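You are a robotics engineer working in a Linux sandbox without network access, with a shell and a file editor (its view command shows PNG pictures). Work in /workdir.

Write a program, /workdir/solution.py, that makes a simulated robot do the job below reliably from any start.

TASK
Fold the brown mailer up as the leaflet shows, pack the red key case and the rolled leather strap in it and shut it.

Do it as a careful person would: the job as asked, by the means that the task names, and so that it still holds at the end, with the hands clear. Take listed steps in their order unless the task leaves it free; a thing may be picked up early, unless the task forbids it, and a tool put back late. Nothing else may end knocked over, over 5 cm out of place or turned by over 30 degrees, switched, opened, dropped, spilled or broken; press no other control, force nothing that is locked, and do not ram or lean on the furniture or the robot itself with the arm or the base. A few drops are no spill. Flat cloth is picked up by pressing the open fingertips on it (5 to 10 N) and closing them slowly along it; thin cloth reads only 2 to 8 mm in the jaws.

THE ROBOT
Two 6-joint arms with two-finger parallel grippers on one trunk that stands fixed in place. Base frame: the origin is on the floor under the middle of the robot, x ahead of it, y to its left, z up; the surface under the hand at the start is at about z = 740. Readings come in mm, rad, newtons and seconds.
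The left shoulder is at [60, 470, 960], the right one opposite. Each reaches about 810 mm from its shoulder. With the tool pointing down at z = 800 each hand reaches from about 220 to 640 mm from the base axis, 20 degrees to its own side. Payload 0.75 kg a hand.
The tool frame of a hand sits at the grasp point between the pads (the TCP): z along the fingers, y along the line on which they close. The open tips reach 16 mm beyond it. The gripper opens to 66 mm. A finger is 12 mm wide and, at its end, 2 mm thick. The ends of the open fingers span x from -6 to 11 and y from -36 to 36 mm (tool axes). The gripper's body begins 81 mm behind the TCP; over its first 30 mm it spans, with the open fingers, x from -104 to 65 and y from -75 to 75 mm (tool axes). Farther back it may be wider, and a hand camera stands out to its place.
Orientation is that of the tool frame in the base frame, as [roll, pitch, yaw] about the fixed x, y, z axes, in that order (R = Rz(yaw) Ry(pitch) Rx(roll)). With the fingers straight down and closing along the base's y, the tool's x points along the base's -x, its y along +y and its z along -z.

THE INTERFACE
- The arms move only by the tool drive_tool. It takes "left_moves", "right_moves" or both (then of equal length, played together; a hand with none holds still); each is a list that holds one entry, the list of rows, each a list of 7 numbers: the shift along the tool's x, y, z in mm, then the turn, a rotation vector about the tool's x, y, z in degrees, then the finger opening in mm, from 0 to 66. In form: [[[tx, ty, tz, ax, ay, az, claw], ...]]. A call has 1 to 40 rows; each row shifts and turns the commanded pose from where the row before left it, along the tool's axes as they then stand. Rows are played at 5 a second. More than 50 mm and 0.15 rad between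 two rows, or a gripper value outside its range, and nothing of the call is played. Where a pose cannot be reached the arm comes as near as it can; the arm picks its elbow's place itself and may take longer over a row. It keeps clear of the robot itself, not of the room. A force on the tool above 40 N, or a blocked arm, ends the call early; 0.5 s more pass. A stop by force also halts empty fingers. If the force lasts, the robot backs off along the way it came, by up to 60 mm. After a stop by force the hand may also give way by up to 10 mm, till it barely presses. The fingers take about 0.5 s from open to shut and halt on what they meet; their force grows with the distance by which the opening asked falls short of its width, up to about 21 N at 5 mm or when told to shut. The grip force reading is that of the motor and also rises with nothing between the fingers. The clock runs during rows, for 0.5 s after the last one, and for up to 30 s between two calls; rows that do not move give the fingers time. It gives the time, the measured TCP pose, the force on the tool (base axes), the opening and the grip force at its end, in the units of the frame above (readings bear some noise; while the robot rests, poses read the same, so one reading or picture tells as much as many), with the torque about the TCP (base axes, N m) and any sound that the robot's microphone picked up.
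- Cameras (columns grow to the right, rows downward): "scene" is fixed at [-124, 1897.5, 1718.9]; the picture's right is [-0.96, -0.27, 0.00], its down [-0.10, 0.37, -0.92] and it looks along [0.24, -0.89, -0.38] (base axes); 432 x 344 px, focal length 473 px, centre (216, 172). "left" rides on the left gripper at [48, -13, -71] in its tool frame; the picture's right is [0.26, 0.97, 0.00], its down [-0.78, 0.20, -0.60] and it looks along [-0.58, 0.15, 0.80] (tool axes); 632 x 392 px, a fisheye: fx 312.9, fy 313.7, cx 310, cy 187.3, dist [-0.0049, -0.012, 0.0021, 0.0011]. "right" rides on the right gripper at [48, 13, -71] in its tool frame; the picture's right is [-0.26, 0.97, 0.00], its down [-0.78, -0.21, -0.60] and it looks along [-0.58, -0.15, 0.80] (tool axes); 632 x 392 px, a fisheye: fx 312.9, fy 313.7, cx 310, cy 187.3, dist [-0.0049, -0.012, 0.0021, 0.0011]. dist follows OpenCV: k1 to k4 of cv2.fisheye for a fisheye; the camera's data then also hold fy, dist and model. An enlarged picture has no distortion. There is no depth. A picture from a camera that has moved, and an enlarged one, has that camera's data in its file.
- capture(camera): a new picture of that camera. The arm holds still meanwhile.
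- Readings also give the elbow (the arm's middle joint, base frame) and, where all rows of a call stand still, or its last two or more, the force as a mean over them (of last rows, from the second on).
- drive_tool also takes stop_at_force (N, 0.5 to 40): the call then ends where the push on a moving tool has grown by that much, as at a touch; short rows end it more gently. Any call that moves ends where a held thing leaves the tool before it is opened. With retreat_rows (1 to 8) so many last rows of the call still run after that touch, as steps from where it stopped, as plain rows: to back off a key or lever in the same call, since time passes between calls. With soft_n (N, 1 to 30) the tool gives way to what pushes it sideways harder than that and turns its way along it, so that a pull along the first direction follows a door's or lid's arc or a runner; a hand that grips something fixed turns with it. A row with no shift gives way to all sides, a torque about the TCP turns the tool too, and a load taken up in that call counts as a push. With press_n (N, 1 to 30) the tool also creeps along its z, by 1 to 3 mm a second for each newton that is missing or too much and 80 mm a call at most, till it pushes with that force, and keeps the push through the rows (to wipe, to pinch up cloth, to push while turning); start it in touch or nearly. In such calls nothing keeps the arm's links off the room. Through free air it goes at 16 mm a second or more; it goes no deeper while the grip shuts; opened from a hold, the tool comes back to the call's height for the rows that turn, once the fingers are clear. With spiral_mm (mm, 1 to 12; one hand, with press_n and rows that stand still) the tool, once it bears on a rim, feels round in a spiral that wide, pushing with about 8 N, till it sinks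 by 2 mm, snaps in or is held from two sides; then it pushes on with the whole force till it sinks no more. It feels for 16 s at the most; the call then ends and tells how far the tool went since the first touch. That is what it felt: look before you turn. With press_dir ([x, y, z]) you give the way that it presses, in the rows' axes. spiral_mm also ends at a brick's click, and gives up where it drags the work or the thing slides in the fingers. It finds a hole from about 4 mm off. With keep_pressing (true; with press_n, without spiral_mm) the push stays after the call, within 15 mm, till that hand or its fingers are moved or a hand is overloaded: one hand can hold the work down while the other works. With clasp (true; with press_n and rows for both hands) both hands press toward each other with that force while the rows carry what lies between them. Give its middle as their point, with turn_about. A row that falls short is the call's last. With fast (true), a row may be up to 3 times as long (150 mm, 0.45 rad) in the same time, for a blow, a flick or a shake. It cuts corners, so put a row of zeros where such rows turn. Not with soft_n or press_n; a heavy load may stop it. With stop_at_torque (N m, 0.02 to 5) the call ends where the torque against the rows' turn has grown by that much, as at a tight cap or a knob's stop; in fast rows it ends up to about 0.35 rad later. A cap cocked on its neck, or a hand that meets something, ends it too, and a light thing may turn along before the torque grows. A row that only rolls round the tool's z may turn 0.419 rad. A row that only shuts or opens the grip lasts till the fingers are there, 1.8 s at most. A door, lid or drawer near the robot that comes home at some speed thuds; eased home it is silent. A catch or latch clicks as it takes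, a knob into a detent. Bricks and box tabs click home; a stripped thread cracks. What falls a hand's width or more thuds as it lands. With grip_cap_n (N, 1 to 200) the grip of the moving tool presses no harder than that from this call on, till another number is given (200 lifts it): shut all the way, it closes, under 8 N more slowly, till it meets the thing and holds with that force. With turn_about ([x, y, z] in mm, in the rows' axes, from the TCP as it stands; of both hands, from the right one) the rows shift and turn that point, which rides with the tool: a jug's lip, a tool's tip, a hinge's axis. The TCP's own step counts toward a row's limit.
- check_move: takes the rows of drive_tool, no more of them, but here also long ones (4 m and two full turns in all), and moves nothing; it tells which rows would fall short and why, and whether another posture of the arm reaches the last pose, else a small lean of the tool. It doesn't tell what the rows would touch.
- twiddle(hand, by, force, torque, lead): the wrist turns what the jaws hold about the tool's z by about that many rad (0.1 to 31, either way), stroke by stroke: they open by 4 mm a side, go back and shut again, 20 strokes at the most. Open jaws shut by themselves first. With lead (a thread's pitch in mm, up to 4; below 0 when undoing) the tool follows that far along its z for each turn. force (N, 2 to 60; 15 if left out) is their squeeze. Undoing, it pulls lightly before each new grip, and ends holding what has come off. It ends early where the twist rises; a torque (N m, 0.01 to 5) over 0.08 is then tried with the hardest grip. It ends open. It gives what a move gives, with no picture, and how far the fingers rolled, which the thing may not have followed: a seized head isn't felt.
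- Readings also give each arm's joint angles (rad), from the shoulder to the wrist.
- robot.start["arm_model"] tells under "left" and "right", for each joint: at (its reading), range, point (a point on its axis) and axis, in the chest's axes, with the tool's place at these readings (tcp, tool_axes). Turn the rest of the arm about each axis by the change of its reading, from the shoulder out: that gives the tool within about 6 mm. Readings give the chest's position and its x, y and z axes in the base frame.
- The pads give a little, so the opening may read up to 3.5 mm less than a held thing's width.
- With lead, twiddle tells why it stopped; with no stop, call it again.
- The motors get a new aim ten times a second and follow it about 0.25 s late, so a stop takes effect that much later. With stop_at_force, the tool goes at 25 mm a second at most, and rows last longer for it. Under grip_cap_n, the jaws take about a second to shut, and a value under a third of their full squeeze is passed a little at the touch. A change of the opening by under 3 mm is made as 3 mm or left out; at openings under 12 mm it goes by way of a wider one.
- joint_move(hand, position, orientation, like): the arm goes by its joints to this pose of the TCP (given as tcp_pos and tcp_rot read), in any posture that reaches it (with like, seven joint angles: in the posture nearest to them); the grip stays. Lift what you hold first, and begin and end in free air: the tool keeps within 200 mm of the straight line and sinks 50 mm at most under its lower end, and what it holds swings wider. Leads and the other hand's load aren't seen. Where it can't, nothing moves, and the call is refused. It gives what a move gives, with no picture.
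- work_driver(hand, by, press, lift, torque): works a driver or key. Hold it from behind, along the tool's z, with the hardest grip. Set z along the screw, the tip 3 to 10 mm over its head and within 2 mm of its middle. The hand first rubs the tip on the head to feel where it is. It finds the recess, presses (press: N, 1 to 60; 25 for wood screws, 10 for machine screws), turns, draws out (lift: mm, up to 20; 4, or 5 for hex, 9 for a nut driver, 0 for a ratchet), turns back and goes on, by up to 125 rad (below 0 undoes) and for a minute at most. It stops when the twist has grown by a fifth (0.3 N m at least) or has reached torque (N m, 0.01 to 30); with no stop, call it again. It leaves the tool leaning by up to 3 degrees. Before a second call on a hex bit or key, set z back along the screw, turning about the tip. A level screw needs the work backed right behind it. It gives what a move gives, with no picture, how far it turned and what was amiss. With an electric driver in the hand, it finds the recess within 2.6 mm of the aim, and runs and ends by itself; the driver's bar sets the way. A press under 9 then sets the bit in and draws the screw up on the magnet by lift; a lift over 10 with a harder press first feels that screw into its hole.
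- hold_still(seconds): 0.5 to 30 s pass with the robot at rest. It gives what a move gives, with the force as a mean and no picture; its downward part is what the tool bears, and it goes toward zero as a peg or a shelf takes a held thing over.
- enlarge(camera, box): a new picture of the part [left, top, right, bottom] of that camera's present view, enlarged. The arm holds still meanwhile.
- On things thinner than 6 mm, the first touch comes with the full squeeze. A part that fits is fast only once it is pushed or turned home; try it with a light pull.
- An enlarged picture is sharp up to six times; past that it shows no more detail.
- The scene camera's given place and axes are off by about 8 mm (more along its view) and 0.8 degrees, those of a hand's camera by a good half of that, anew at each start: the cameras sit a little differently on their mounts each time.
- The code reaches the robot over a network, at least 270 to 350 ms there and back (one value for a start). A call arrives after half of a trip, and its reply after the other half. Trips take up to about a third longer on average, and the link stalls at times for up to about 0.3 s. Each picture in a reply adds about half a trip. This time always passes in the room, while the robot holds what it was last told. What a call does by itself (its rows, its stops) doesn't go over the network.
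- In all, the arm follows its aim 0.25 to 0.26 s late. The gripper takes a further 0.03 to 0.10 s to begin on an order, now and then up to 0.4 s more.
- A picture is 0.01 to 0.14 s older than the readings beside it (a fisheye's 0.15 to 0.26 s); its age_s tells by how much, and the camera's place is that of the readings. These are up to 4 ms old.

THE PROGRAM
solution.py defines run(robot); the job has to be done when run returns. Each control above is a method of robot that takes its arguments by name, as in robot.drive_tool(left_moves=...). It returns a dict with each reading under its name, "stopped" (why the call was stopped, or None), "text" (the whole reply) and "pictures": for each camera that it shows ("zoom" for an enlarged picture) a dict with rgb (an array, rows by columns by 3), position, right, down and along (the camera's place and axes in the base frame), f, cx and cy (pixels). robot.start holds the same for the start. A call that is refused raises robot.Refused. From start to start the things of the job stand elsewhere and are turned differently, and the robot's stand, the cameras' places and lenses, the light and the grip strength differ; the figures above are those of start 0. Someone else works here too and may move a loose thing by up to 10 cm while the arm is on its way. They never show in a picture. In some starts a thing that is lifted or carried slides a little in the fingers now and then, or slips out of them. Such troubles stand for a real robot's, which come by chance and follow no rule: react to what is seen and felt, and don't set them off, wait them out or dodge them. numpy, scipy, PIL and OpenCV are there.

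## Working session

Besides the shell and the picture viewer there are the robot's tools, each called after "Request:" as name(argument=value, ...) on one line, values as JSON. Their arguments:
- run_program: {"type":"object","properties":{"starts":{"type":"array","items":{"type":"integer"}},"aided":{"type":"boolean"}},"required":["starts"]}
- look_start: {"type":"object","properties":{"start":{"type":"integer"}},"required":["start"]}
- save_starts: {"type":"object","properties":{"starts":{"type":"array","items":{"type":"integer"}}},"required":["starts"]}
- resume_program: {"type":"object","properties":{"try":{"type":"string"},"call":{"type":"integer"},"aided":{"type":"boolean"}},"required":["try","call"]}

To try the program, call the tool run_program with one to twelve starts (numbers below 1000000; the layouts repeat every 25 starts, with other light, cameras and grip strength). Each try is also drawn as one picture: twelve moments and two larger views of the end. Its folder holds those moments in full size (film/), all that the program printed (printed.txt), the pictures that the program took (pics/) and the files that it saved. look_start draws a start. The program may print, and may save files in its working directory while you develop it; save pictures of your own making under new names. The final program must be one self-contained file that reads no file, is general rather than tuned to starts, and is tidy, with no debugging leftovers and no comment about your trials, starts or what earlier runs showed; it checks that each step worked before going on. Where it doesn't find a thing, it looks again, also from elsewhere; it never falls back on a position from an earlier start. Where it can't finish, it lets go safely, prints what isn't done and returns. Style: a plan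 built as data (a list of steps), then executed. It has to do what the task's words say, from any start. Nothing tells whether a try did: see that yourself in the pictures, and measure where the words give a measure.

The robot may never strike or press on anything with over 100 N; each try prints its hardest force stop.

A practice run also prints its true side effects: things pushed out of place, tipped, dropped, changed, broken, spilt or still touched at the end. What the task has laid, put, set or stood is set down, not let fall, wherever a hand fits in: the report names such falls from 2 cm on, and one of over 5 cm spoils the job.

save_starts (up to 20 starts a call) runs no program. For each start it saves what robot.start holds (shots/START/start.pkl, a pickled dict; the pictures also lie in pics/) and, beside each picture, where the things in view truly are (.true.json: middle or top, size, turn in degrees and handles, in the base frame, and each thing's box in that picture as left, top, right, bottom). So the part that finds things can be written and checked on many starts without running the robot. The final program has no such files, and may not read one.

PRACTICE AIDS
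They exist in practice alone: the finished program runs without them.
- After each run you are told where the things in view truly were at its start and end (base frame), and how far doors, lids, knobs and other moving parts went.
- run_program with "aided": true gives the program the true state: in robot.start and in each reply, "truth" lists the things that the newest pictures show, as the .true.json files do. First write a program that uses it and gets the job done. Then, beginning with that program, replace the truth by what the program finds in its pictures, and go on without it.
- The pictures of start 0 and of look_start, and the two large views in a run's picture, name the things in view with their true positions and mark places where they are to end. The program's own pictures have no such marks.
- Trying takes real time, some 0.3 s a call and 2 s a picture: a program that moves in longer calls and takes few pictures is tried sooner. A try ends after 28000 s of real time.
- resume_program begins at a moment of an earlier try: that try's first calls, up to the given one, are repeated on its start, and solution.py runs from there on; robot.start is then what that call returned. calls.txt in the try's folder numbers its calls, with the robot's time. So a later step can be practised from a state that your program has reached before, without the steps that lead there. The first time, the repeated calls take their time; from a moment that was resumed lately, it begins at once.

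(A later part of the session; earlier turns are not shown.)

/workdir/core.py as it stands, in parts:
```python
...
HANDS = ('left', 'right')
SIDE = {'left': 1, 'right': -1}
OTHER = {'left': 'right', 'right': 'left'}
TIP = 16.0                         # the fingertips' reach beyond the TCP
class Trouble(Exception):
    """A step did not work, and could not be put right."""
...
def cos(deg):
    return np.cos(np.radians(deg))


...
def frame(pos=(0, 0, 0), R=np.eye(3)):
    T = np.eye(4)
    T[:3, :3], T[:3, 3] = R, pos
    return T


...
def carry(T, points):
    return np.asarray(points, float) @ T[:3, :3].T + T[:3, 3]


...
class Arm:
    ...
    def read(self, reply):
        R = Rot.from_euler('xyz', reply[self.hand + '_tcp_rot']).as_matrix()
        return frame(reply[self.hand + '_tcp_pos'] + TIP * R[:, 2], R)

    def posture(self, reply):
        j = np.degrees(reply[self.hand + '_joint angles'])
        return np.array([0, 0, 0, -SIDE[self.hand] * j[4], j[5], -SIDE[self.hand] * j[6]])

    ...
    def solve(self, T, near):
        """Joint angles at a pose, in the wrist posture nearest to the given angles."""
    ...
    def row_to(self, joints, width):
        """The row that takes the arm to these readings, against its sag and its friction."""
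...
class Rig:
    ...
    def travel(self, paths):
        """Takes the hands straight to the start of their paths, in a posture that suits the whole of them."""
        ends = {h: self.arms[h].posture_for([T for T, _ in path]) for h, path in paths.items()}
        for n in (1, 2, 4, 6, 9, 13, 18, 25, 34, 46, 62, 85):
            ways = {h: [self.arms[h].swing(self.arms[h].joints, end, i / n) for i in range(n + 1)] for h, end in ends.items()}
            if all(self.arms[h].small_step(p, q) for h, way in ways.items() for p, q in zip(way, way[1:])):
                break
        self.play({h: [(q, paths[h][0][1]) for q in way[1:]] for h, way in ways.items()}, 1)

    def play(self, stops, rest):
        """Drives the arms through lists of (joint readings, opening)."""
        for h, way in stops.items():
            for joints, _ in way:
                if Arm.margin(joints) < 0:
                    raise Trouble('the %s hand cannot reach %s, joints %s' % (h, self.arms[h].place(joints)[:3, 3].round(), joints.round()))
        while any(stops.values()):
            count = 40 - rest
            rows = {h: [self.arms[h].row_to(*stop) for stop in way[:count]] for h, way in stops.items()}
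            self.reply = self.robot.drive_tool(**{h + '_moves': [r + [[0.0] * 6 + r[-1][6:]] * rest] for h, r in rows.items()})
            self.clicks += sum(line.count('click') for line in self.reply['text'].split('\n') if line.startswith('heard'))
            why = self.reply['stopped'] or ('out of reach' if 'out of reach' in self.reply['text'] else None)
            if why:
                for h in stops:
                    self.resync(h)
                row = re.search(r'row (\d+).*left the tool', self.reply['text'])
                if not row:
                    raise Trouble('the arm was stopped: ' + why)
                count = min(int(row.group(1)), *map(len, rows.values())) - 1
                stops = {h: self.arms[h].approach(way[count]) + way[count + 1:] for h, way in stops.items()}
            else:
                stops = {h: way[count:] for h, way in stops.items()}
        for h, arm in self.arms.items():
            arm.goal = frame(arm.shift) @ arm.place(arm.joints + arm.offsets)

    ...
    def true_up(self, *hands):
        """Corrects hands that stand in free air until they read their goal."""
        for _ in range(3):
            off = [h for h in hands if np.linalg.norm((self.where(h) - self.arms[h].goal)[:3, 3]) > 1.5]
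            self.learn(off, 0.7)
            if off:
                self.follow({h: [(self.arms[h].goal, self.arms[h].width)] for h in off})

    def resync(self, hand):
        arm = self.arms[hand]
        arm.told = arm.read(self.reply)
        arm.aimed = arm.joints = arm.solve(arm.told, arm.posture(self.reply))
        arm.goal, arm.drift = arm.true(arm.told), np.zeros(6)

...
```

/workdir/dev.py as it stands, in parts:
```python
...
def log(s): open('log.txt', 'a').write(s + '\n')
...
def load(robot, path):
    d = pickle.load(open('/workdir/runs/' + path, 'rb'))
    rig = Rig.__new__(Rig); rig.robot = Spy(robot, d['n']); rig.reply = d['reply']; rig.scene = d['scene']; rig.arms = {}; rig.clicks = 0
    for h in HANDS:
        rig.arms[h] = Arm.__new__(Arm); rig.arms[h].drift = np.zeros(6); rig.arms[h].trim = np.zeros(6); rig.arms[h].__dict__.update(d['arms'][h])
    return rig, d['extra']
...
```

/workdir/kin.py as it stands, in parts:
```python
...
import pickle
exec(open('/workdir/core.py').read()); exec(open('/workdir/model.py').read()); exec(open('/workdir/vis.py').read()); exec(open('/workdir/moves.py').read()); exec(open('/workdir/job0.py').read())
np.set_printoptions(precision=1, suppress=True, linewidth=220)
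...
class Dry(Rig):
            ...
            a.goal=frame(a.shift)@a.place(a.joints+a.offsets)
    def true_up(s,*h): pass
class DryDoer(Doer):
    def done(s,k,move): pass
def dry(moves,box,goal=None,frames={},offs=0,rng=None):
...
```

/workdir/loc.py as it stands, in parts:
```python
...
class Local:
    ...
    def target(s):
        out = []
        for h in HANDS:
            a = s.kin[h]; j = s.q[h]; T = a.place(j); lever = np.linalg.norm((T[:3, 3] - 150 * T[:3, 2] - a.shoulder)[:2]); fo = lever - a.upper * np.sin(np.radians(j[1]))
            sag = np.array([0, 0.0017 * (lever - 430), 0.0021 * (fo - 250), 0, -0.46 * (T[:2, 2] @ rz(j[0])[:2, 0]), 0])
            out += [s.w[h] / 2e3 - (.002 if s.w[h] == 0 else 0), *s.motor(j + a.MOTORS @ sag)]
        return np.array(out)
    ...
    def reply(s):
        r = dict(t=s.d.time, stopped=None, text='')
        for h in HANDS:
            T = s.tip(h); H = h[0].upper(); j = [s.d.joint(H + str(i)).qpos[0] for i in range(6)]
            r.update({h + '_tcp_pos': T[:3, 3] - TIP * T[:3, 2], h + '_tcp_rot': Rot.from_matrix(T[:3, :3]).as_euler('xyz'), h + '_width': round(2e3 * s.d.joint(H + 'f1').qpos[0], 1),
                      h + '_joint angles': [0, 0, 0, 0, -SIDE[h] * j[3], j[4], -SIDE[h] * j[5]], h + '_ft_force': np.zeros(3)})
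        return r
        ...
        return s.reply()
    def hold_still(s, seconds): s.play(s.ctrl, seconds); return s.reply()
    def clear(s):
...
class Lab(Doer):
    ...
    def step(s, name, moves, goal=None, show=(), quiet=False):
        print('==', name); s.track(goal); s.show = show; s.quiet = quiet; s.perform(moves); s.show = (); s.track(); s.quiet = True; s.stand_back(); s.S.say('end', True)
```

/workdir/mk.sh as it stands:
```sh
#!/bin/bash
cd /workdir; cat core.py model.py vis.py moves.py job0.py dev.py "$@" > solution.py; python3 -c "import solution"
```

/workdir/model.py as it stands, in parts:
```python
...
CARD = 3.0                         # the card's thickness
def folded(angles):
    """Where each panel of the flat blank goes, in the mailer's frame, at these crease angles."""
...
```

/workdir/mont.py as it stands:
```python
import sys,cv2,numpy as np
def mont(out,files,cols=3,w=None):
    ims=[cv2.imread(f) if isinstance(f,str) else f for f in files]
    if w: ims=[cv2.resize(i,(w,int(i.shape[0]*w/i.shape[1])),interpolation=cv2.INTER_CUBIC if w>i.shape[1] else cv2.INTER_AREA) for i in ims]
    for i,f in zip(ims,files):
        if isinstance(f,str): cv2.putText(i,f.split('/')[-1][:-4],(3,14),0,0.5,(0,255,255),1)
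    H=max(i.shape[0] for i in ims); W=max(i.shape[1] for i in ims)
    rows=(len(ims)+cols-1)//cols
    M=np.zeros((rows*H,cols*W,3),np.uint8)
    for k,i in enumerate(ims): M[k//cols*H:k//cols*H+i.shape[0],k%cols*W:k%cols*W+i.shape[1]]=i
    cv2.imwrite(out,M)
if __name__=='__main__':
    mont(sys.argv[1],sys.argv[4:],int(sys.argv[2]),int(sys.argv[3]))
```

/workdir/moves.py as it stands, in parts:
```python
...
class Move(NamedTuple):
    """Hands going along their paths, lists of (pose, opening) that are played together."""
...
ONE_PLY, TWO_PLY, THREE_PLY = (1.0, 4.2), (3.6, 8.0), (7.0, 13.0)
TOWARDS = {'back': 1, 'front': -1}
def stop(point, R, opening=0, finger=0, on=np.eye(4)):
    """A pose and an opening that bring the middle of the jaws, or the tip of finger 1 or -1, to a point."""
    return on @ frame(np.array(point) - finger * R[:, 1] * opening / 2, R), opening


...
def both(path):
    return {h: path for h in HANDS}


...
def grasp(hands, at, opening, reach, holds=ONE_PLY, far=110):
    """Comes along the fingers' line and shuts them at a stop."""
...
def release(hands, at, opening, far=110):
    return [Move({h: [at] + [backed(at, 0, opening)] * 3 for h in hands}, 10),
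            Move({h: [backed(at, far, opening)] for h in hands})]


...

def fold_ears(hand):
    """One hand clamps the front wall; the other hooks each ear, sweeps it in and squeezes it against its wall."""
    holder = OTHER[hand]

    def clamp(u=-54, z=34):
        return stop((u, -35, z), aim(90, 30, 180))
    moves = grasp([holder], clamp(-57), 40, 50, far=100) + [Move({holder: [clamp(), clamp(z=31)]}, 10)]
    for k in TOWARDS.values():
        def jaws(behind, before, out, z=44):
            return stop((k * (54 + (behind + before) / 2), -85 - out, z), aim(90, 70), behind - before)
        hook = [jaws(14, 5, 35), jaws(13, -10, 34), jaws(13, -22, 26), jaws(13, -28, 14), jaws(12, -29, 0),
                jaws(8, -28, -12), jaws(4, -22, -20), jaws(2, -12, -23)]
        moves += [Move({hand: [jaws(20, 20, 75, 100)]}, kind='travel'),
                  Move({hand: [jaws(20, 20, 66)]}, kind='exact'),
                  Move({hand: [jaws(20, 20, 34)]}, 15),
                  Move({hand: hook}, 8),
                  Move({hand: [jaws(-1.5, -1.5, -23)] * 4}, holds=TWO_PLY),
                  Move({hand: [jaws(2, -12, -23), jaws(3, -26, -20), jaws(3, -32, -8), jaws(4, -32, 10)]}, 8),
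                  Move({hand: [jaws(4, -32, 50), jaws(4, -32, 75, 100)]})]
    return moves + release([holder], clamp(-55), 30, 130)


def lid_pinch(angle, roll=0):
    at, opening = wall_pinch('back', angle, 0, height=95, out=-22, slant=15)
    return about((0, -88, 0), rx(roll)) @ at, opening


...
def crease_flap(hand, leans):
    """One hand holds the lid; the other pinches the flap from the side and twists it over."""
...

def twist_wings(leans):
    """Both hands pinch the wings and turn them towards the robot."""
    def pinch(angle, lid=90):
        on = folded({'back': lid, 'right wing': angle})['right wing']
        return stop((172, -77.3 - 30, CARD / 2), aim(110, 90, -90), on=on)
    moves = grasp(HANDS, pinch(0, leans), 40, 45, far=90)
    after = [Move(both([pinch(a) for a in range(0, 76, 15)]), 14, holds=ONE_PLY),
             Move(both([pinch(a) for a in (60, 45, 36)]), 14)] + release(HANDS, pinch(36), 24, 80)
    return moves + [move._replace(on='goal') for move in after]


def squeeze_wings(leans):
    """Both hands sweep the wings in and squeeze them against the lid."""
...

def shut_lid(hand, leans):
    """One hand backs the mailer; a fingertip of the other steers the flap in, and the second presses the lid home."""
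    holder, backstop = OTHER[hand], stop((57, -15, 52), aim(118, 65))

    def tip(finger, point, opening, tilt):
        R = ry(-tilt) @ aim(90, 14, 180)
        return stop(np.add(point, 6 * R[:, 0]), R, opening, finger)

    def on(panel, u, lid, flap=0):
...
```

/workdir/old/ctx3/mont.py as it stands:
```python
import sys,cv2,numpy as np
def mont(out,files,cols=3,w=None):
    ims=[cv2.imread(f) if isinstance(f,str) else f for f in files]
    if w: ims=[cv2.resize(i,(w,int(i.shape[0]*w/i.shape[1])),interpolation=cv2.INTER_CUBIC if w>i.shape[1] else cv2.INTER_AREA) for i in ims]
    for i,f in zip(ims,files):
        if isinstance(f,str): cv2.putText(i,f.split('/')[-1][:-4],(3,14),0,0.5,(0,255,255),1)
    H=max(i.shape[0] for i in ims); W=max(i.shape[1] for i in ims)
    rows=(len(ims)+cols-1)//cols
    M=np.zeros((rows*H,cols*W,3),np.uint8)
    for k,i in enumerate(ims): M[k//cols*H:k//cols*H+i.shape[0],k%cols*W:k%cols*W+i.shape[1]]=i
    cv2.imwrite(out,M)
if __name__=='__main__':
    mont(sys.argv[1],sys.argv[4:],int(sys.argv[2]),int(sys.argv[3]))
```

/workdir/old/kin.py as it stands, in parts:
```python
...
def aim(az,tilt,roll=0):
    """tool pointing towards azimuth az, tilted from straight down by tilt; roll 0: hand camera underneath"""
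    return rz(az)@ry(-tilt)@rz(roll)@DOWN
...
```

```bash
cd /workdir && python3 - <<'E'
s=open('core.py').read()
s=s.replace("""                break
        self.play({h: [(q, paths[h][0][1]) for q in way[1:]] for h, way in ways.items()}, 1)
""","""                break
        stops = {h: [(q, paths[h][0][1]) for q in way[1:]] for h, way in ways.items()}
        for h, way in stops.items():
            bend = np.sign(ends[h][4])
            if bend * self.arms[h].joints[4] < 0:
                self.play({h: [stop for stop in way if bend * stop[0][4] < -12]}, 1)
                stops[h] = [stop for stop in way[:-1] if bend * stop[0][4] > 12] + way[-1:]
                self.flip(h, stops[h][0][0])
        self.play(stops, 1)

    def flip(self, hand, joints):
        \"\"\"Takes the wrist through its straight position, which rows cannot do.\"\"\"
        arm = self.arms[hand]
        arm.row_to(joints, arm.width)
        wrist = np.radians(joints[3:]) * (-SIDE[hand], 1, -SIDE[hand])
        self.reply = self.robot.joint_move(hand=hand, position=carry(arm.told, (0, 0, -TIP)).tolist(),
                                           orientation=Rot.from_matrix(arm.told[:3, :3]).as_euler('xyz').tolist(),
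                                           like=[*map(float, self.reply[hand + '_joint angles'][:4]), *wrist.tolist()])
        if self.reply['stopped']:
            self.resync(hand)
            raise Trouble('the arm was stopped: ' + self.reply['stopped'])
""")
s=s.replace("""            rows = {h: [self.arms[h].row_to(*stop) for stop in way[:count]] for h, way in stops.items()}
""","""            length = max(map(len, stops.values()))
            stops = {h: way + way[-1:] * (length - len(way)) for h, way in stops.items()}
            rows = {h: [self.arms[h].row_to(*stop) for stop in way[:count]] for h, way in stops.items()}
""")
open('core.py','w').write(s)
s=open('loc.py').read()
s=s.replace("    def hold_still(s, seconds)","""    def joint_move(s, hand, position, orientation, like):
        R = Rot.from_euler('xyz', orientation).as_matrix(); s.told[hand] = frame(position + TIP * R[:, 2], R)
        s.q[hand] = s.kin[hand].solve(s.told[hand], s.kin[hand].posture({hand + '_joint angles': like})); s.play(s.target(), 1.2); s.play(s.ctrl, .4)
        return s.reply()
    def hold_still(s, seconds)""")
open('loc.py','w').write(s)
s=open('kin.py').read()
s=s.replace("    def true_up(s,*h): pass","    def true_up(s,*h): pass\n    def flip(s,h,q): s.arms[h].joints=q")
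open('kin.py','w').write(s)
E
cat > r1.py <<'E'
def run(robot):
    rig,ex=load(robot,'048_start13/st_leftpack.pkl'); L=Lab(rig,ex['G'])
    try:
        L.step('flap',crease_flap('left',89),show=(9,))
        L.step('twist',twist_wings(89),frame((385,-25,740)),show=(4,))
        L.step('squeeze',squeeze_wings(89),show=(2,3))
        L.step('shut',shut_lid('right',89),show=(3,4,5,6,7,8,9,11))
    except Trouble as e: print('TROUBLE',e); L.show=(0,); L.done(0,Move(both([])))
E
./mk.sh r1.py
```

```text
(no output)
```

Request:
resume_program(try="048_start13", call=328, aided=true)

```text
start 13: the program ran to its end; ended at 818 s after 53 calls; force stops 0; side effects: none; picture: runs/049_start13/film.png
truly, at the start (base frame, mm): brown mailer middle [320.0, -93.0, 741.0], turned -85.0 degrees; red key case middle [383.0, -435.0, 748.0], turned 19.0 degrees; brown mailer inside top [324.0, -93.0, 743.0], turned -85.0 degrees; rolled leather strap middle [370.0, 283.0, 751.0], turned -90.0 degrees; brown mailer right inner wall middle [337.0, -281.0, 741.0], turned to 0.0 degrees (shut 90.0, open 0.0); brown mailer right wall top middle [334.0, -247.0, 741.0], turned to 0.0 degrees (shut 90.0, open 0.0); brown mailer right outer wall middle [331.0, -213.0, 741.0], turned to -0.0 degrees (shut 90.0, open 0.0); brown mailer right back ear middle [414.0, -193.0, 741.0], turned to 0.0 degrees (shut 90.0, open 0.0); brown mailer left back ear middle [393.0, 23.0, 741.0], turned to 0.0 degrees (shut 90.0, open 0.0); brown mailer left outer wall middle [308.0, 26.0, 741.0], turned to -0.0 degrees (shut 90.0, open 0.0); brown mailer left wall top middle [305.0, 61.0, 741.0], turned to 0.0 degrees (shut 90.0, open 0.0); brown mailer right front ear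 middle [246.0, -209.0, 741.0], turned to -0.0 degrees (shut 90.0, open 0.0); brown mailer left inner wall middle [302.0, 95.0, 741.0], turned to 0.0 degrees (shut 90.0, open 0.0); brown mailer left lid wing middle [479.0, 23.0, 741.0], turned to 0.0 degrees (shut 90.0, open 0.0); brown mailer back wall middle [405.0, -85.0, 741.0], turned to -0.0 degrees (shut 90.0, open 0.0); brown mailer left front ear middle [226.0, 7.0, 741.0], turned to -0.0 degrees (shut 90.0, open 0.0)
truly, at the end (base frame, mm): brown mailer middle [360.0, -27.0, 741.0], turned -93.0 degrees; red key case middle [360.0, -66.0, 751.0], turned -3.0 degrees; brown mailer inside top [364.0, -27.0, 743.0], turned -93.0 degrees; rolled leather strap middle [367.0, 3.0, 754.0], turned -93.0 degrees; brown mailer left lid wing middle [403.0, 66.0, 857.0], turned to 37.8 degrees (shut 90.0, open 0.0); brown mailer right lid wing middle [392.0, -125.0, 857.0], turned to 36.3 degrees (shut 90.0, open 0.0); brown mailer lid middle [412.0, -30.0, 857.0], turned to 1.6 degrees (shut 90.0, open 0.0); brown mailer left wall top middle [365.0, 58.0, 805.0], turned to 80.7 degrees (shut 90.0, open 0.0); brown mailer right wall top middle [355.0, -112.0, 805.0], turned to 83.5 degrees (shut 90.0, open 0.0); brown mailer right back ear middle [385.0, -114.0, 771.0], turned to 89.5 degrees (shut 90.0, open 0.0); brown mailer tuck flap middle [384.0, -28.0, 921.0], turned to 61.8 degrees (shut 90.0, open 0.0); brown mailer back wall middle [414.0, -30.0, 773.0], turned to 90.6 degrees (shut 90.0, open 0.0); brown mailer left inner wall middle [365.0, 54.0, 775.0], turned to 98.6 degrees (shut 90.0, open 0.0); brown mailer left outer wall middle [365.0, 61.0, 773.0], turned to 89.6 degrees (shut 90.0, open 0.0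); brown mailer right inner wall middle [356.0, -108.0, 774.0], turned to 95.8 degrees (shut 90.0, open 0.0); brown mailer right outer wall middle [355.0, -115.0, 773.0], turned to 89.6 degrees (shut 90.0, open 0.0)
truly, parts that move: brown mailer right inner wall turns from 90 (shut) to 0 (open) degrees: 0 at the start, 0 to 109.9 on the way, 95.8 at the end; brown mailer right wall top turns from 90 (shut) to 0 (open) degrees: 0 at the start, 0 to 99.2 on the way, 83.5 at the end; brown mailer right outer wall turns from 90 (shut) to 0 (open) degrees: -0 at the start, -0 to 90.5 on the way, 89.6 at the end; brown mailer right back ear turns from 90 (shut) to 0 (open) degrees: 0 at the start, 0 to 94.6 on the way, 89.5 at the end; brown mailer left back ear turns from 90 (shut) to 0 (open) degrees: 0 at the start, 0 to 95.6 on the way, 89.5 at the end; brown mailer left outer wall turns from 90 (shut) to 0 (open) degrees: -0 at the start, -0 to 90.6 on the way, 89.6 at the end; brown mailer left wall top turns from 90 (shut) to 0 (open) degrees: 0 at the start, 0 to 95 on the way, 80.7 at the end; brown mailer right front ear turns from 90 (shut) to 0 (open) degrees: -0 at the start, -0 to 94.5 on the way, 89.5 at the end
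saved flap at call 354
saved twist at call 373
TROUBLE the left jaws read 0.0 mm
```

```bash
cd /workdir && cut -c1-230 runs/049_start13/log.txt | sed 's/case\[[^]]*\] y[-0-9]* t[0-9]*//; s/strap\[[^]]*\] y[-0-9]* t[0-9]*//'; python3 mont.py pics/m.png 4 400 runs/049_start13/pics/*_zoom.png
```

```text
[329 711s] flap 0t box(428 -27 0)y0t0 LfrontE=90 Louter=90 Ltop=81 RbackE=90 RfrontE=90 Rinner=96 Router=90 Rtop=83    back~90 front~89 lid~91 |r e(-1 0 1) F(-8 0 3) w50.0
[332 715s] flap 1e box(428 -27 0)y0t0  |r e(0 0 0) F(-8 -1 4) w50.0
[333 718s] flap 2p box(428 -27 0)y0t0 LbackE=90 |r e(-1 0 0) F(-8 -4 4) w50.0
[334 720s] flap 3p box(429 -27 0)y0t0    lid~89 |r e(1 0 0) F(-6 -3 4) w2.0
[335 721s] flap 4p box(429 -27 1)y0t0  |r e(2 -1 0) F(10 4 -7) w2.0
[338 729s] flap 5t box(429 -27 1)y0t0  |l e(-4 0 -9) F(-8 1 4) w39.6
[341 734s] flap 6e box(429 -27 1)y0t0  |l e(0 0 0) F(1 -2 -7) w39.6
[342 735s] flap 7p box(429 -27 1)y0t0  |l e(0 1 0) F(-9 5 3) w39.6
[343 738s] flap 8p box(429 -27 1)y0t1  |l e(1 1 1) F(-4 3 1) w2.0
[345 743s] flap 9p box(432 -28 1)y0t1 Linner=99 Lwing=-11 flap=117  lid~92 |l e(0 -1 2) F(-6 2 4) w2.0
[346 747s] flap 10p box(429 -29 1)y0t1 Lwing=-1 flap=62  lid~90 |l e(1 0 0) F(-1 -1 0) w2.0
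[347 750s] flap 11p box(429 -29 2)y0t1  |l e(1 0 1) F(-1 0 -6) w24.0
[348 752s] flap 12p box(429 -29 2)y0t1    |l e(1 1 -2) F(8 -3 -7) w24.0
[349 754s] flap 13p box(429 -28 0)y0t0    |r e(0 0 0) F(-8 -2 5) w40.0
[350 756s] flap 14p box(429 -28 0)y0t0  |r e(1 -3 0) F(9 3 -7) w40.0
[352 762s] flap_end 0t box(429 -28 0)y0t0  |l e(0 0 2) F(7 -5 -2) w65.6 |r e(0 -2 0) F(8 5 -1) w66.0
[357 772s] twist 0t box(429 -28 0)y0t0  |l e(1 0 1) F(-6 1 2) w39.6 |r e(-2 -3 -9) F(-7 0 2) w40.0
[360 776s] twist 1e box(429 -28 0)y0t0  |l e(0 -1 0) F(1 0 2) w39.6 |r e(0 0 -1) F(0 0 -6) w40.0
[361 778s] twist 2p box(429 -28 0)y0t0  |l e(-1 1 0) F(-8 4 4) w39.6 |r e(-1 1 -2) F(-8 -3 4) w40.0
[362 780s] twist 3p box(430 -28 1)y0t0  |l e(0 1 1) F(-5 3 4) w2.0 |r e(0 1 -2) F(-7 -3 3) w2.0
[364 785s] twist 4p box(386 -25 1)y-1t0 Lwing=75 Rwing=72    |l e(1 0 1) F(-1 3 5) w2.0 |r e(-1 1 -2) F(-2 -6 5) w2.0
[365 789s] twist 5p box(385 -25 1)y-1t0 Lwing=37 Rwing=34 |l e(0 0 1) F(-4 2 5) w2.0 |r e(-2 0 -3) F(-6 -2 4) w2.0
[366 791s] twist 6p box(386 -25 0)y-1t0  |l e(2 2 1) F(-3 3 3) w24.0 |r e(1 -2 -3) F(-4 -1 5) w24.0
[367 793s] twist 7p box(386 -25 0)y-1t0  |l e(2 3 -3) F(5 -5 -6) w24.0 |r e(-1 0 -2) F(5 4 -7) w24.0
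[371 800s] twist_end 0t box(386 -25 0)y-1t0  |l e(1 0 1) F(-5 4 -1) w65.6 |r e(1 0 1) F(4 2 -3) w65.6
[374 807s] squeeze 0t box(386 -25 0)y-1t0  |l e(0 2 -1) F(-7 1 6) w13.6 |r e(0 -2 -2) F(-7 0 5) w14.0
[376 810s] squeeze 1e box(386 -25 0)y-1t0  |l e(1 -1 -1) F(-7 2 4) w13.6 |r e(1 -1 0) F(-6 -2 3) w14.0
[378 814s] squeeze 2p box(360 -27 0)y-3t0 lid=2 Rwing=36    lid~92 |l e(4 2 -1) F(-7 4 4) w13.6 |r e(1 1 -2) F(-6 -4 4) w13.6
[380 817s] squeeze 3p box(360 -27 0)y-3t0  |l e(3 2 -2) F(-7 3 4) w0.0 |r e(2 0 -3) F(-4 -3 3) w0.0
[381 817s] squeeze 0p box(360 -27 0)y-3t0  |l e(3 2 -2) F(-7 3 4) w0.0 |r e(2 0 -3) F(-4 -3 3) w0.0
```

View /workdir/pics/m.png

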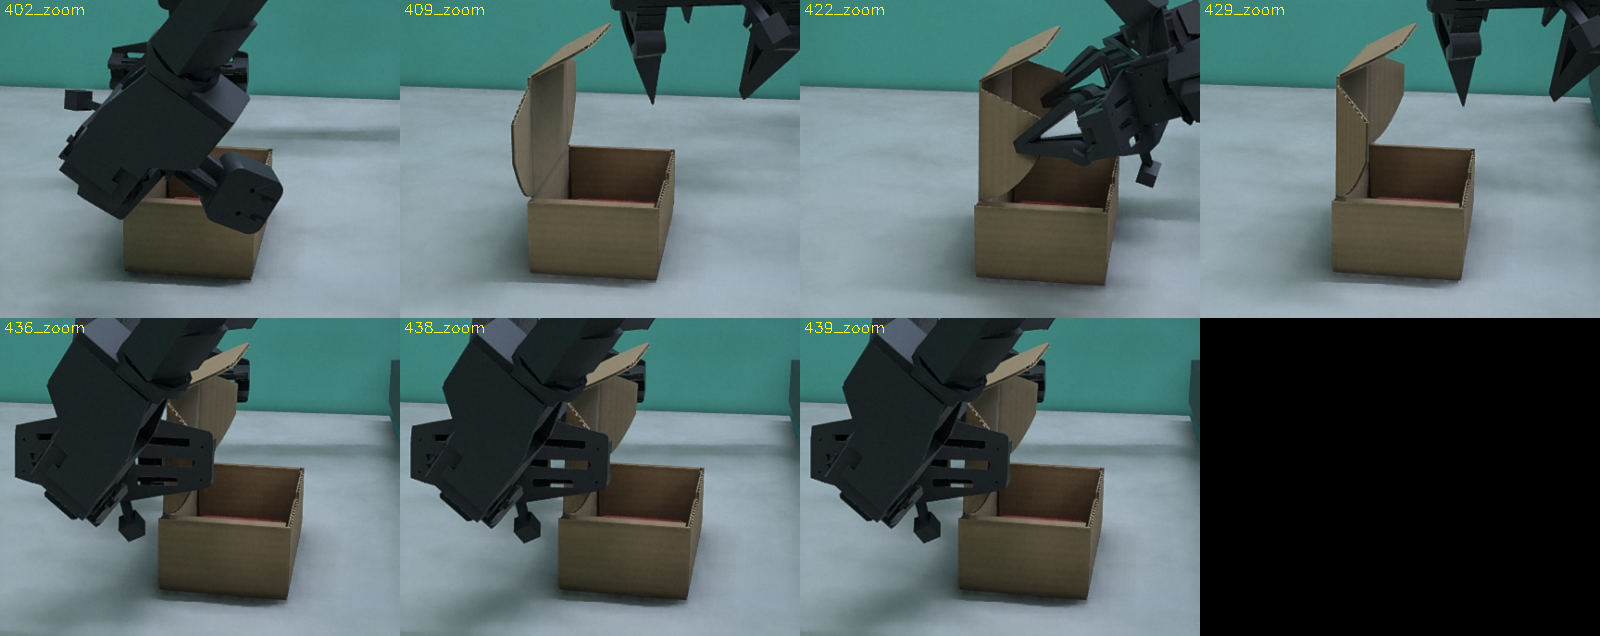

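```bash
cd /workdir && python3 - <<'E'
s=open('moves.py').read()
a=s.index("def fold_ears"); b=s.index("def lid_pinch")
s=s[:a]+'''def overfold(hand, jaws, depth=23):
    """Moves that hook a panel from behind, sweep it round and squeeze it against its wall; and moves that leave it.

    `jaws` gives the stop for how far behind the wall the two fingers are, and how far out from the crease."""
    hook = [jaws(14, 5, 35), jaws(13, -10, 34), jaws(13, -22, 26), jaws(13, -28, 14), jaws(12, -29, 0),
            jaws(8, -28, -12), jaws(4, -22, -20), jaws(2, -12, -depth)]
    leave = [jaws(2, -12, -depth), jaws(3, -26, -20), jaws(3, -32, -8), jaws(4, -32, 10)]
    return ([Move({hand: [jaws(20, 20, 80, 55)]}, kind='travel'),
             Move({hand: [jaws(20, 20, 68)]}, kind='exact'),
             Move({hand: [jaws(20, 20, 34)]}, 15),
             Move({hand: hook}, 8),
             Move({hand: [jaws(-1.5, -1.5, -depth)] * 4}, holds=TWO_PLY)],
            [Move({hand: leave}, 8), Move({hand: [jaws(4, -32, 50), jaws(4, -32, 80, 55)]})])


def fold_ears(hand):
    """One hand clamps the front wall; the other folds the ears on its side."""
    holder = OTHER[hand]

    def clamp(u=-54, z=34):
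        return stop((u, -35, z), aim(90, 30, 180))
    moves = grasp([holder], clamp(-57), 40, 50, far=100) + [Move({holder: [clamp(), clamp(z=31)]}, 10)]
    for k in TOWARDS.values():
        def jaws(behind, before, out, up=0):
            return stop((k * (54 + (behind + before) / 2), -85 - out, 44 + up), aim(90, 70), behind - before)
        moves += sum(overfold(hand, jaws), [])
    return moves + release([holder], clamp(-55), 30, 130)


'''+s[b:]
a=s.index("def twist_wings"); b=s.index("def shut_lid")
s=s[:a]+'''def fold_wings(hand, leans):
    """One hand folds its wing while the other holds the lid, and keeps it squeezed while the other folds its own."""
    holder = OTHER[hand]

    def jaws(behind, before, out, up=0):
        return stop((54 + (behind + before) / 2, -77.3 - out, 120 + up / 2), aim(90, 80), behind - before)
    first, second = overfold(hand, jaws, 32), overfold(holder, jaws)
    after = [Move({holder: [lid_pinch(90)]}, 10)] + first[0] + release([holder], lid_pinch(90), 40) + second[0]
    return grasp([holder], lid_pinch(leans), 50, 78) + [move._replace(on='goal') for move in after + second[1] + first[1]]


'''+s[b:]
open('moves.py','w').write(s)
E
cat > k1.py <<'E'
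exec(open('kin.py').read())
box=frame((428,-27,740))
for name,mv,goal in (('w',fold_wings('left',88),frame((385,-25,740))),('w',fold_wings('right',88),frame((385,-25,740)))):
    t,R=dry(mv,box,goal); T=[r for r in R if r[2]=='travel']
    print(name,t,'| travel min pitch',{h:round(min([r[4] for r in T if r[1]==h]+[99])) for h in HANDS})
for x in (360,370,385):
  for y in (-25,0): print(x,y,dry(shut_lid('right',88),frame((x,y,740)))[0])
E
python3 k1.py
cat > r1.py <<'E'
def run(robot):
    rig,ex=load(robot,'049_start13/st_flap.pkl'); L=Lab(rig,ex['G'])
    try:
        L.step('wings',fold_wings('left',89),frame((380,-15,740)),show=(8,9,15,16))
        L.step('shut',shut_lid('right',89),show=(3,4,5,6,7,8,9,11))
    except Trouble as e: print('TROUBLE',e); L.show=(0,); L.done(0,Move(both([])))
E
./mk.sh r1.py
```

```text
w margin 19@2r pitch 62@9l step 3@11r | travel min pitch {'left': 37, 'right': 39}
w margin 16@2l pitch 59@4l step 2@11l | travel min pitch {'left': 37, 'right': 39}
360 -25 margin -3@6r[ 65  40  36 -34  34 177] pitch 32@6r step 4@5r
360 0 margin -1@6r[ 66  43  33 -33  37 176] pitch 35@6r step 4@5r
370 -25 margin -1@6r[ 64  40  35 -33  34 175] pitch 32@6r step 4@5r
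370 0 margin 0@6r[ 65  44  32 -32  37 174] pitch 35@6r step 4@5r
385 -25 margin 0@2l[-33  78  28 -70  75 114] pitch 32@6r step 4@5r
385 0 margin -15@0r[ 47  67 -23  10 102 140] pitch 35@6r step 4@1r
```

Request:
resume_program(try="049_start13", call=354, aided=true)

```text
start 13: the program ran to its end; ended at 791 s after 13 calls; force stops 0; side effects: order box lid is still touched; order box left dust is still touched; picture: runs/050_start13/film.png
truly, at the start (base frame, mm): brown mailer middle [320.0, -93.0, 741.0], turned -85.0 degrees; red key case middle [383.0, -435.0, 748.0], turned 19.0 degrees; brown mailer inside top [324.0, -93.0, 743.0], turned -85.0 degrees; rolled leather strap middle [370.0, 283.0, 751.0], turned -90.0 degrees; brown mailer right inner wall middle [337.0, -281.0, 741.0], turned to 0.0 degrees (shut 90.0, open 0.0); brown mailer right wall top middle [334.0, -247.0, 741.0], turned to 0.0 degrees (shut 90.0, open 0.0); brown mailer right outer wall middle [331.0, -213.0, 741.0], turned to -0.0 degrees (shut 90.0, open 0.0); brown mailer right back ear middle [414.0, -193.0, 741.0], turned to 0.0 degrees (shut 90.0, open 0.0); brown mailer left back ear middle [393.0, 23.0, 741.0], turned to 0.0 degrees (shut 90.0, open 0.0); brown mailer left outer wall middle [308.0, 26.0, 741.0], turned to -0.0 degrees (shut 90.0, open 0.0); brown mailer left wall top middle [305.0, 61.0, 741.0], turned to 0.0 degrees (shut 90.0, open 0.0); brown mailer right front ear middle [246.0, -209.0, 741.0], turned to -0.0 degrees (shut 90.0, open 0.0); brown mailer left inner wall middle [302.0, 95.0, 741.0], turned to 0.0 degrees (shut 90.0, open 0.0); brown mailer left lid wing middle [479.0, 23.0, 741.0], turned to 0.0 degrees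 (shut 90.0, open 0.0); brown mailer back wall middle [405.0, -85.0, 741.0], turned to -0.0 degrees (shut 90.0, open 0.0); brown mailer left front ear middle [226.0, 7.0, 741.0], turned to -0.0 degrees (shut 90.0, open 0.0)
truly, at the end (base frame, mm): brown mailer middle [375.0, -21.0, 742.0], turned -86.0 degrees; red key case middle [374.0, -56.0, 751.0], turned -1.0 degrees; brown mailer inside top [379.0, -21.0, 743.0], turned -86.0 degrees; rolled leather strap middle [377.0, 13.0, 754.0], turned -90.0 degrees; brown mailer right lid wing middle [434.0, -117.0, 857.0], turned to 0.1 degrees (shut 90.0, open 0.0); brown mailer left lid wing middle [415.0, 81.0, 857.0], turned to 16.4 degrees (shut 90.0, open 0.0); brown mailer right wall top middle [380.0, -106.0, 805.0], turned to 83.5 degrees (shut 90.0, open 0.0); brown mailer lid middle [428.0, -17.0, 857.0], turned to 0.2 degrees (shut 90.0, open 0.0); brown mailer right back ear middle [410.0, -104.0, 772.0], turned to 89.5 degrees (shut 90.0, open 0.0); brown mailer right inner wall middle [380.0, -102.0, 774.0], turned to 95.8 degrees (shut 90.0, open 0.0); brown mailer right outer wall middle [380.0, -109.0, 773.0], turned to 89.6 degrees (shut 90.0, open 0.0); brown mailer left wall top middle [369.0, 64.0, 805.0], turned to 80.7 degrees (shut 90.0, open 0.0); brown mailer tuck flap middle [402.0, -19.0, 922.0], turned to 61.8 degrees (shut 90.0, open 0.0); brown mailer back wall middle [429.0, -17.0, 773.0], turned to 90.4 degrees (shut 90.0, open 0.0); brown mailer right front ear middle [350.0, -108.0, 772.0], turned to 89.5 degrees (shut 90.0, open 0.0); brown mailer left inner wall middle [370.0, 60.0, 775.0], turned to 98.6 degrees (shut 90.0, open 0.0)
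truly, parts that move: brown mailer right inner wall turns from 90 (shut) to 0 (open) degrees: 0 at the start, 0 to 95.9 on the way, 95.8 at the end; brown mailer right wall top turns from 90 (shut) to 0 (open) degrees: 0 at the start, 0 to 83.5 on the way, 83.5 at the end; brown mailer right outer wall turns from 90 (shut) to 0 (open) degrees: -0 at the start, -0 to 89.6 on the way, 89.6 at the end; brown mailer right back ear turns from 90 (shut) to 0 (open) degrees: 0 at the start, 0 to 89.5 on the way, 89.5 at the end; brown mailer left back ear turns from 90 (shut) to 0 (open) degrees: 0 at the start, 0 to 0 on the way, 0 at the end; brown mailer left outer wall turns from 90 (shut) to 0 (open) degrees: -0 at the start, -0 to 89.6 on the way, 89.6 at the end; brown mailer left wall top turns from 90 (shut) to 0 (open) degrees: 0 at the start, 0 to 80.7 on the way, 80.7 at the end; brown mailer right front ear turns from 90 (shut) to 0 (open) degrees: -0 at the start, -0 to 89.5 on the way, 89.5 at the end
TROUBLE the left jaws read 0.0 mm
```

```bash
cd /workdir && cat > lg.sh <<'E'
#!/bin/bash
# lg.sh run [from-line]
cut -c1-260 /workdir/runs/$1*/log.txt | sed 's/case\[[^]]*\] y[-0-9]* t[0-9]*//; s/strap\[[^]]*\] y[-0-9]* t[0-9]*//; s/  */ /g' | tail -n +${2:-1}
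E
chmod +x lg.sh; ./lg.sh 050; python3 mont.py pics/m.png 4 400 runs/050_start13/pics/*_zoom.png
```

```text
[355 768s] wings 0t box(429 -28 0)y0t0 Linner=99 Lwing=-1 Louter=90 Ltop=81 Rinner=96 Router=90 Rtop=84 flap=62 lid~89 |r e(1 -2 0) F(-7 0 3) w50.0
[356 769s] wings 1e box(429 -28 0)y0t0 |r e(0 1 0) F(-8 -3 4) w50.0
[357 772s] wings 2p box(429 -28 0)y0t0 |r e(0 0 -1) F(-8 -3 3) w50.0
[358 774s] wings 3p box(430 -28 0)y1t0 |r e(0 0 -1) F(-9 -3 4) w2.0
[359 776s] wings 4p box(380 -18 1)y1t0 |r e(1 -3 0) F(9 3 -7) w2.0
[360 780s] wings 5t box(380 -18 1)y0t0 |l e(0 0 1) F(-7 2 4) w0.0
[361 781s] wings 6e box(380 -18 1)y0t0 |l e(1 1 1) F(-6 3 4) w0.0
[362 783s] wings 7p box(380 -18 1)y0t0 |l e(0 0 0) F(-6 2 4) w0.0
[364 787s] wings 8p box(388 -29 0)y1t0 Lwing=26 RbackE=90 RfrontE=90 back~90 front~89 |l e(21 19 1) F(-6 13 6) w13.6
[366 790s] wings 9p box(375 -21 1)y4t0 Lwing=16 |l e(7 5 0) F(-4 4 4) w0.0
[367 790s] wings 0p box(375 -21 1)y4t0 |l e(7 5 0) F(-4 4 4) w0.0 |r e(-2 -2 0) F(3 0 -6) w2.4
```

```bash
cd /workdir && ls runs/050_start13/film runs/050_start13/pics | tr '\n' ' '; python3 mont.py pics/m.png 3 520 runs/050_start13/pics/*_zoom.png
```

```text
runs/050_start13/film: 00_707s.png 01_707s.png 02_747s.png 03_747s.png 04_747s.png 05_747s.png 06_787s.png 07_787s.png 08_787s.png 09_787s.png 10_791s.png 11_791s.png  runs/050_start13/pics: 413_right.json 413_right.png 424_zoom.json 424_zoom.png 426_zoom.json 426_zoom.png 427_zoom.json 427_zoom.png 
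```

View /workdir/pics/m.png

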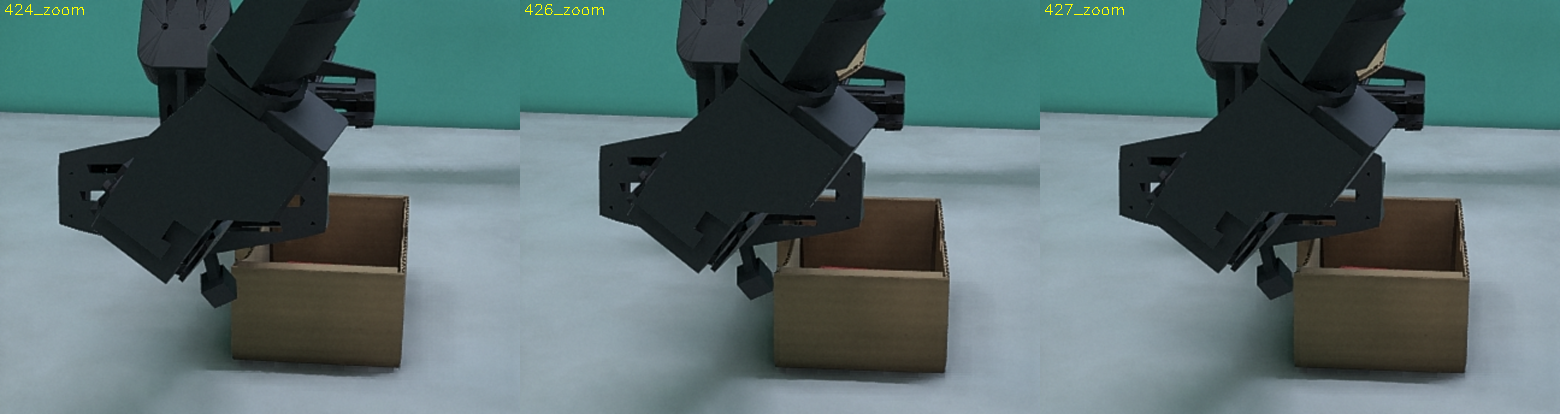

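```bash
cd /workdir && cat > r2.py <<'E'
def run(robot):
    rig,ex=load(robot,'049_start13/st_flap.pkl'); L=Lab(rig,ex['G'])
    try:
        mv=fold_wings('left',89)
        mv=mv[:8]+[Move({'left':[at],'right':[lid_pinch(90)]},8,on='goal') for at in mv[8].paths['left']]
        L.step('wings',mv,frame((380,-15,740)))
    except Trouble as e: print('TROUBLE',e); L.show=(0,); L.done(0,Move(both([])))
E
./mk.sh r2.py
```

```text
(no output)
```

Request:
resume_program(try="049_start13", call=354, aided=true)

```text
start 13: the program ran to its end; ended at 802 s after 20 calls; force stops 0; side effects: none; picture: runs/051_start13/film.png
truly, at the start (base frame, mm): brown mailer middle [320.0, -93.0, 741.0], turned -85.0 degrees; red key case middle [383.0, -435.0, 748.0], turned 19.0 degrees; brown mailer inside top [324.0, -93.0, 743.0], turned -85.0 degrees; rolled leather strap middle [370.0, 283.0, 751.0], turned -90.0 degrees; brown mailer right inner wall middle [337.0, -281.0, 741.0], turned to 0.0 degrees (shut 90.0, open 0.0); brown mailer right wall top middle [334.0, -247.0, 741.0], turned to 0.0 degrees (shut 90.0, open 0.0); brown mailer right outer wall middle [331.0, -213.0, 741.0], turned to -0.0 degrees (shut 90.0, open 0.0); brown mailer right back ear middle [414.0, -193.0, 741.0], turned to 0.0 degrees (shut 90.0, open 0.0); brown mailer left back ear middle [393.0, 23.0, 741.0], turned to 0.0 degrees (shut 90.0, open 0.0); brown mailer left outer wall middle [308.0, 26.0, 741.0], turned to -0.0 degrees (shut 90.0, open 0.0); brown mailer left wall top middle [305.0, 61.0, 741.0], turned to 0.0 degrees (shut 90.0, open 0.0); brown mailer right front ear middle [246.0, -209.0, 741.0], turned to -0.0 degrees (shut 90.0, open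 0.0); brown mailer left inner wall middle [302.0, 95.0, 741.0], turned to 0.0 degrees (shut 90.0, open 0.0); brown mailer left lid wing middle [479.0, 23.0, 741.0], turned to 0.0 degrees (shut 90.0, open 0.0); brown mailer back wall middle [405.0, -85.0, 741.0], turned to -0.0 degrees (shut 90.0, open 0.0); brown mailer left front ear middle [226.0, 7.0, 741.0], turned to -0.0 degrees (shut 90.0, open 0.0)
truly, at the end (base frame, mm): brown mailer middle [319.0, -67.0, 741.0], turned -90.0 degrees; red key case middle [318.0, -102.0, 751.0], turned -4.0 degrees; brown mailer inside top [323.0, -67.0, 743.0], turned -90.0 degrees; rolled leather strap middle [326.0, -32.0, 754.0], turned -93.0 degrees; brown mailer right lid wing middle [370.0, -167.0, 857.0], turned to 1.4 degrees (shut 90.0, open 0.0); brown mailer right wall top middle [319.0, -152.0, 805.0], turned to 83.5 degrees (shut 90.0, open 0.0); brown mailer tuck flap middle [342.0, -67.0, 921.0], turned to 61.7 degrees (shut 90.0, open 0.0); brown mailer left lid wing middle [365.0, 33.0, 857.0], turned to 10.6 degrees (shut 90.0, open 0.0); brown mailer right outer wall middle [319.0, -155.0, 773.0], turned to 89.6 degrees (shut 90.0, open 0.0); brown mailer right inner wall middle [319.0, -148.0, 774.0], turned to 95.8 degrees (shut 90.0, open 0.0); brown mailer right front ear middle [289.0, -152.0, 772.0], turned to 89.5 degrees (shut 90.0, open 0.0); brown mailer right back ear middle [349.0, -152.0, 771.0], turned to 89.5 degrees (shut 90.0, open 0.0); brown mailer lid middle [370.0, -66.0, 857.0], turned to 1.6 degrees (shut 90.0, open 0.0); brown mailer left wall top middle [318.0, 19.0, 805.0], turned to 80.7 degrees (shut 90.0, open 0.0); brown mailer left outer wall middle [318.0, 22.0, 773.0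], turned to 89.6 degrees (shut 90.0, open 0.0); brown mailer left inner wall middle [318.0, 15.0, 775.0], turned to 98.6 degrees (shut 90.0, open 0.0)
truly, parts that move: brown mailer right inner wall turns from 90 (shut) to 0 (open) degrees: 0 at the start, 0 to 95.8 on the way, 95.8 at the end; brown mailer right wall top turns from 90 (shut) to 0 (open) degrees: 0 at the start, 0 to 83.5 on the way, 83.5 at the end; brown mailer right outer wall turns from 90 (shut) to 0 (open) degrees: -0 at the start, -0 to 89.6 on the way, 89.6 at the end; brown mailer right back ear turns from 90 (shut) to 0 (open) degrees: 0 at the start, 0 to 89.5 on the way, 89.5 at the end; brown mailer left back ear turns from 90 (shut) to 0 (open) degrees: 0 at the start, 0 to 0 on the way, 0 at the end; brown mailer left outer wall turns from 90 (shut) to 0 (open) degrees: -0 at the start, -0 to 89.6 on the way, 89.6 at the end; brown mailer left wall top turns from 90 (shut) to 0 (open) degrees: 0 at the start, 0 to 80.7 on the way, 80.7 at the end; brown mailer right front ear turns from 90 (shut) to 0 (open) degrees: -0 at the start, -0 to 89.5 on the way, 89.5 at the end
saved wings at call 374
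```

```bash
cd /workdir && ./lg.sh 051 8
```

```text
[362 783s] wings 7p box(380 -18 1)y0t0 |l e(0 0 0) F(-6 2 4) w0.0
[363 785s] wings 8p box(379 -18 1)y1t0 Lwing=2 |l e(2 3 -1) F(9 -3 -7) w10.0 |r e(0 -2 0) F(4 1 -5) w2.0
[364 786s] wings 9p box(376 -18 1)y2t0 Lwing=8 |l e(4 5 -1) F(8 -2 -7) w22.8 |r e(-2 -1 1) F(3 1 -4) w2.0
[365 788s] wings 10p box(376 -20 1)y3t0 Lwing=15 |l e(7 9 -1) F(9 0 -7) w34.4 |r e(-1 -2 0) F(3 -1 -5) w2.0
[366 789s] wings 11p box(375 -22 1)y4t0 Lwing=21 |l e(9 8 2) F(-4 6 4) w40.4 |r e(-1 -2 0) F(3 0 -4) w2.4
[367 790s] wings 12p box(373 -24 1)y6t0 |l e(11 9 0) F(-4 6 5) w40.4 |r e(-1 -3 0) F(2 0 -4) w2.4
[368 792s] wings 13p box(370 -25 1)y7t0 |l e(11 10 1) F(-4 7 4) w36.0 |r e(-2 -2 1) F(3 -1 -5) w2.8
[369 794s] wings 14p box(377 -27 1)y5t0 Lwing=22 |l e(15 13 1) F(-5 9 5) w26.0 |r e(3 -7 1) F(2 -4 -4) w2.4
[370 795s] wings 15p box(388 -30 1)y2t0 Lwing=26 |l e(21 19 1) F(-6 12 6) w13.6 |r e(9 -13 0) F(2 -6 -5) w2.0
[372 800s] wings_end 0t box(319 -67 0)y0t0 Lwing=11 lid=2 RbackE=90 RfrontE=90 Rwing=1 back~91 front~89 lid~92 |l e(1 0 1) F(6 -7 0) w65.6 |r e(-2 -2 -1) F(8 4 -1) w65.6
```

```bash
cd /workdir && python3 - <<'E'
s=open('moves.py').read()
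a=s.index("def fold_wings"); b=s.index("def shut_lid")
s=s[:a]+'''def twist_wings(leans, slant=28):
    """Both hands pinch the wings, and each in turn twists its own towards the robot."""
    def pinch(angle, lid=90):
        on = folded({'back': lid, 'right wing': angle})['right wing']
        return stop((168, -77.3 - 24, CARD / 2), aim(90 + slant, 90, -90), on=on)
    moves = grasp(HANDS, pinch(0, leans), 40, 48, far=90)
    after = [Move(both([pinch(a) for a in (0, 15, 30, 45)]), 14, holds=ONE_PLY)]
    for hand in HANDS:
        after += [Move({hand: [pinch(a) for a in (60, 75, 90, 102, 114)]}, 14, holds=ONE_PLY),
                  Move({hand: [pinch(a) for a in (100, 85, 70, 55)]}, 14)]
    after += release(HANDS, pinch(55), 24, 80)
    return moves + [move._replace(on='goal') for move in after]


def squeeze_wings(leans):
    """Both hands sweep the wings in and squeeze them against the lid."""
    def jaws(behind, before, out):
        return stop((54 + 55 * cos(leans) + (behind + before) / 2, -77.3 - out, 120), aim(90, 80), behind - before)
    sweep = [jaws(13, -31, 24), jaws(13, -32, 12), jaws(12, -32, 0), jaws(8, -30, -12), jaws(4, -22, -20), jaws(2, -12, -23)]
    return [Move(both([jaws(13, -31, 100)]), kind='travel'),
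            Move(both([jaws(13, -31, 50)]), kind='exact'),
            Move(both(sweep), 8),
            Move(both([jaws(-1.5, -1.5, -23)] * 4), holds=TWO_PLY),
            Move(both([jaws(2, -12, -23), jaws(3, -26, -20), jaws(3, -32, -8), jaws(4, -32, 10)]), 8),
            Move(both([jaws(4, -32, 50), jaws(4, -32, 110)]))]


'''+s[b:]
open('moves.py','w').write(s)
E
cat > k1.py <<'E'
exec(open('kin.py').read())
box=frame((428,-27,740))
for sl in (20,28,36,45):
  for x in (385,420):
    t,R=dry(twist_wings(88,sl),box,frame((x,-25,740))); T=[r for r in R if r[2]=='travel']
    print(sl,x,t,'| travel min pitch',{h:round(min([r[4] for r in T if r[1]==h]+[99])) for h in HANDS})
E
python3 k1.py
```

```text
20 385 margin 12@5l pitch 42@4l step 11@4l | travel min pitch {'left': 16, 'right': 12}
20 420 margin 10@5l pitch 38@4l step 12@4l | travel min pitch {'left': 16, 'right': 12}
28 385 margin 15@5l pitch 28@4l step 15@4l | travel min pitch {'left': 13, 'right': 13}
28 420 margin 13@5l pitch 25@4l step 16@4l | travel min pitch {'left': 13, 'right': 13}
36 385 margin 18@5l pitch 14@4l step 25@4l | travel min pitch {'left': 12, 'right': 14}
36 420 margin 15@5l pitch 11@4l step 29@4l | travel min pitch {'left': 12, 'right': 14}
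45 385 margin 21@5l pitch 2@4r step 90@7r | travel min pitch {'left': 36, 'right': 13}
45 420 margin 17@5l pitch 1@7r step 54@4l | travel min pitch {'left': 38, 'right': 40}
```

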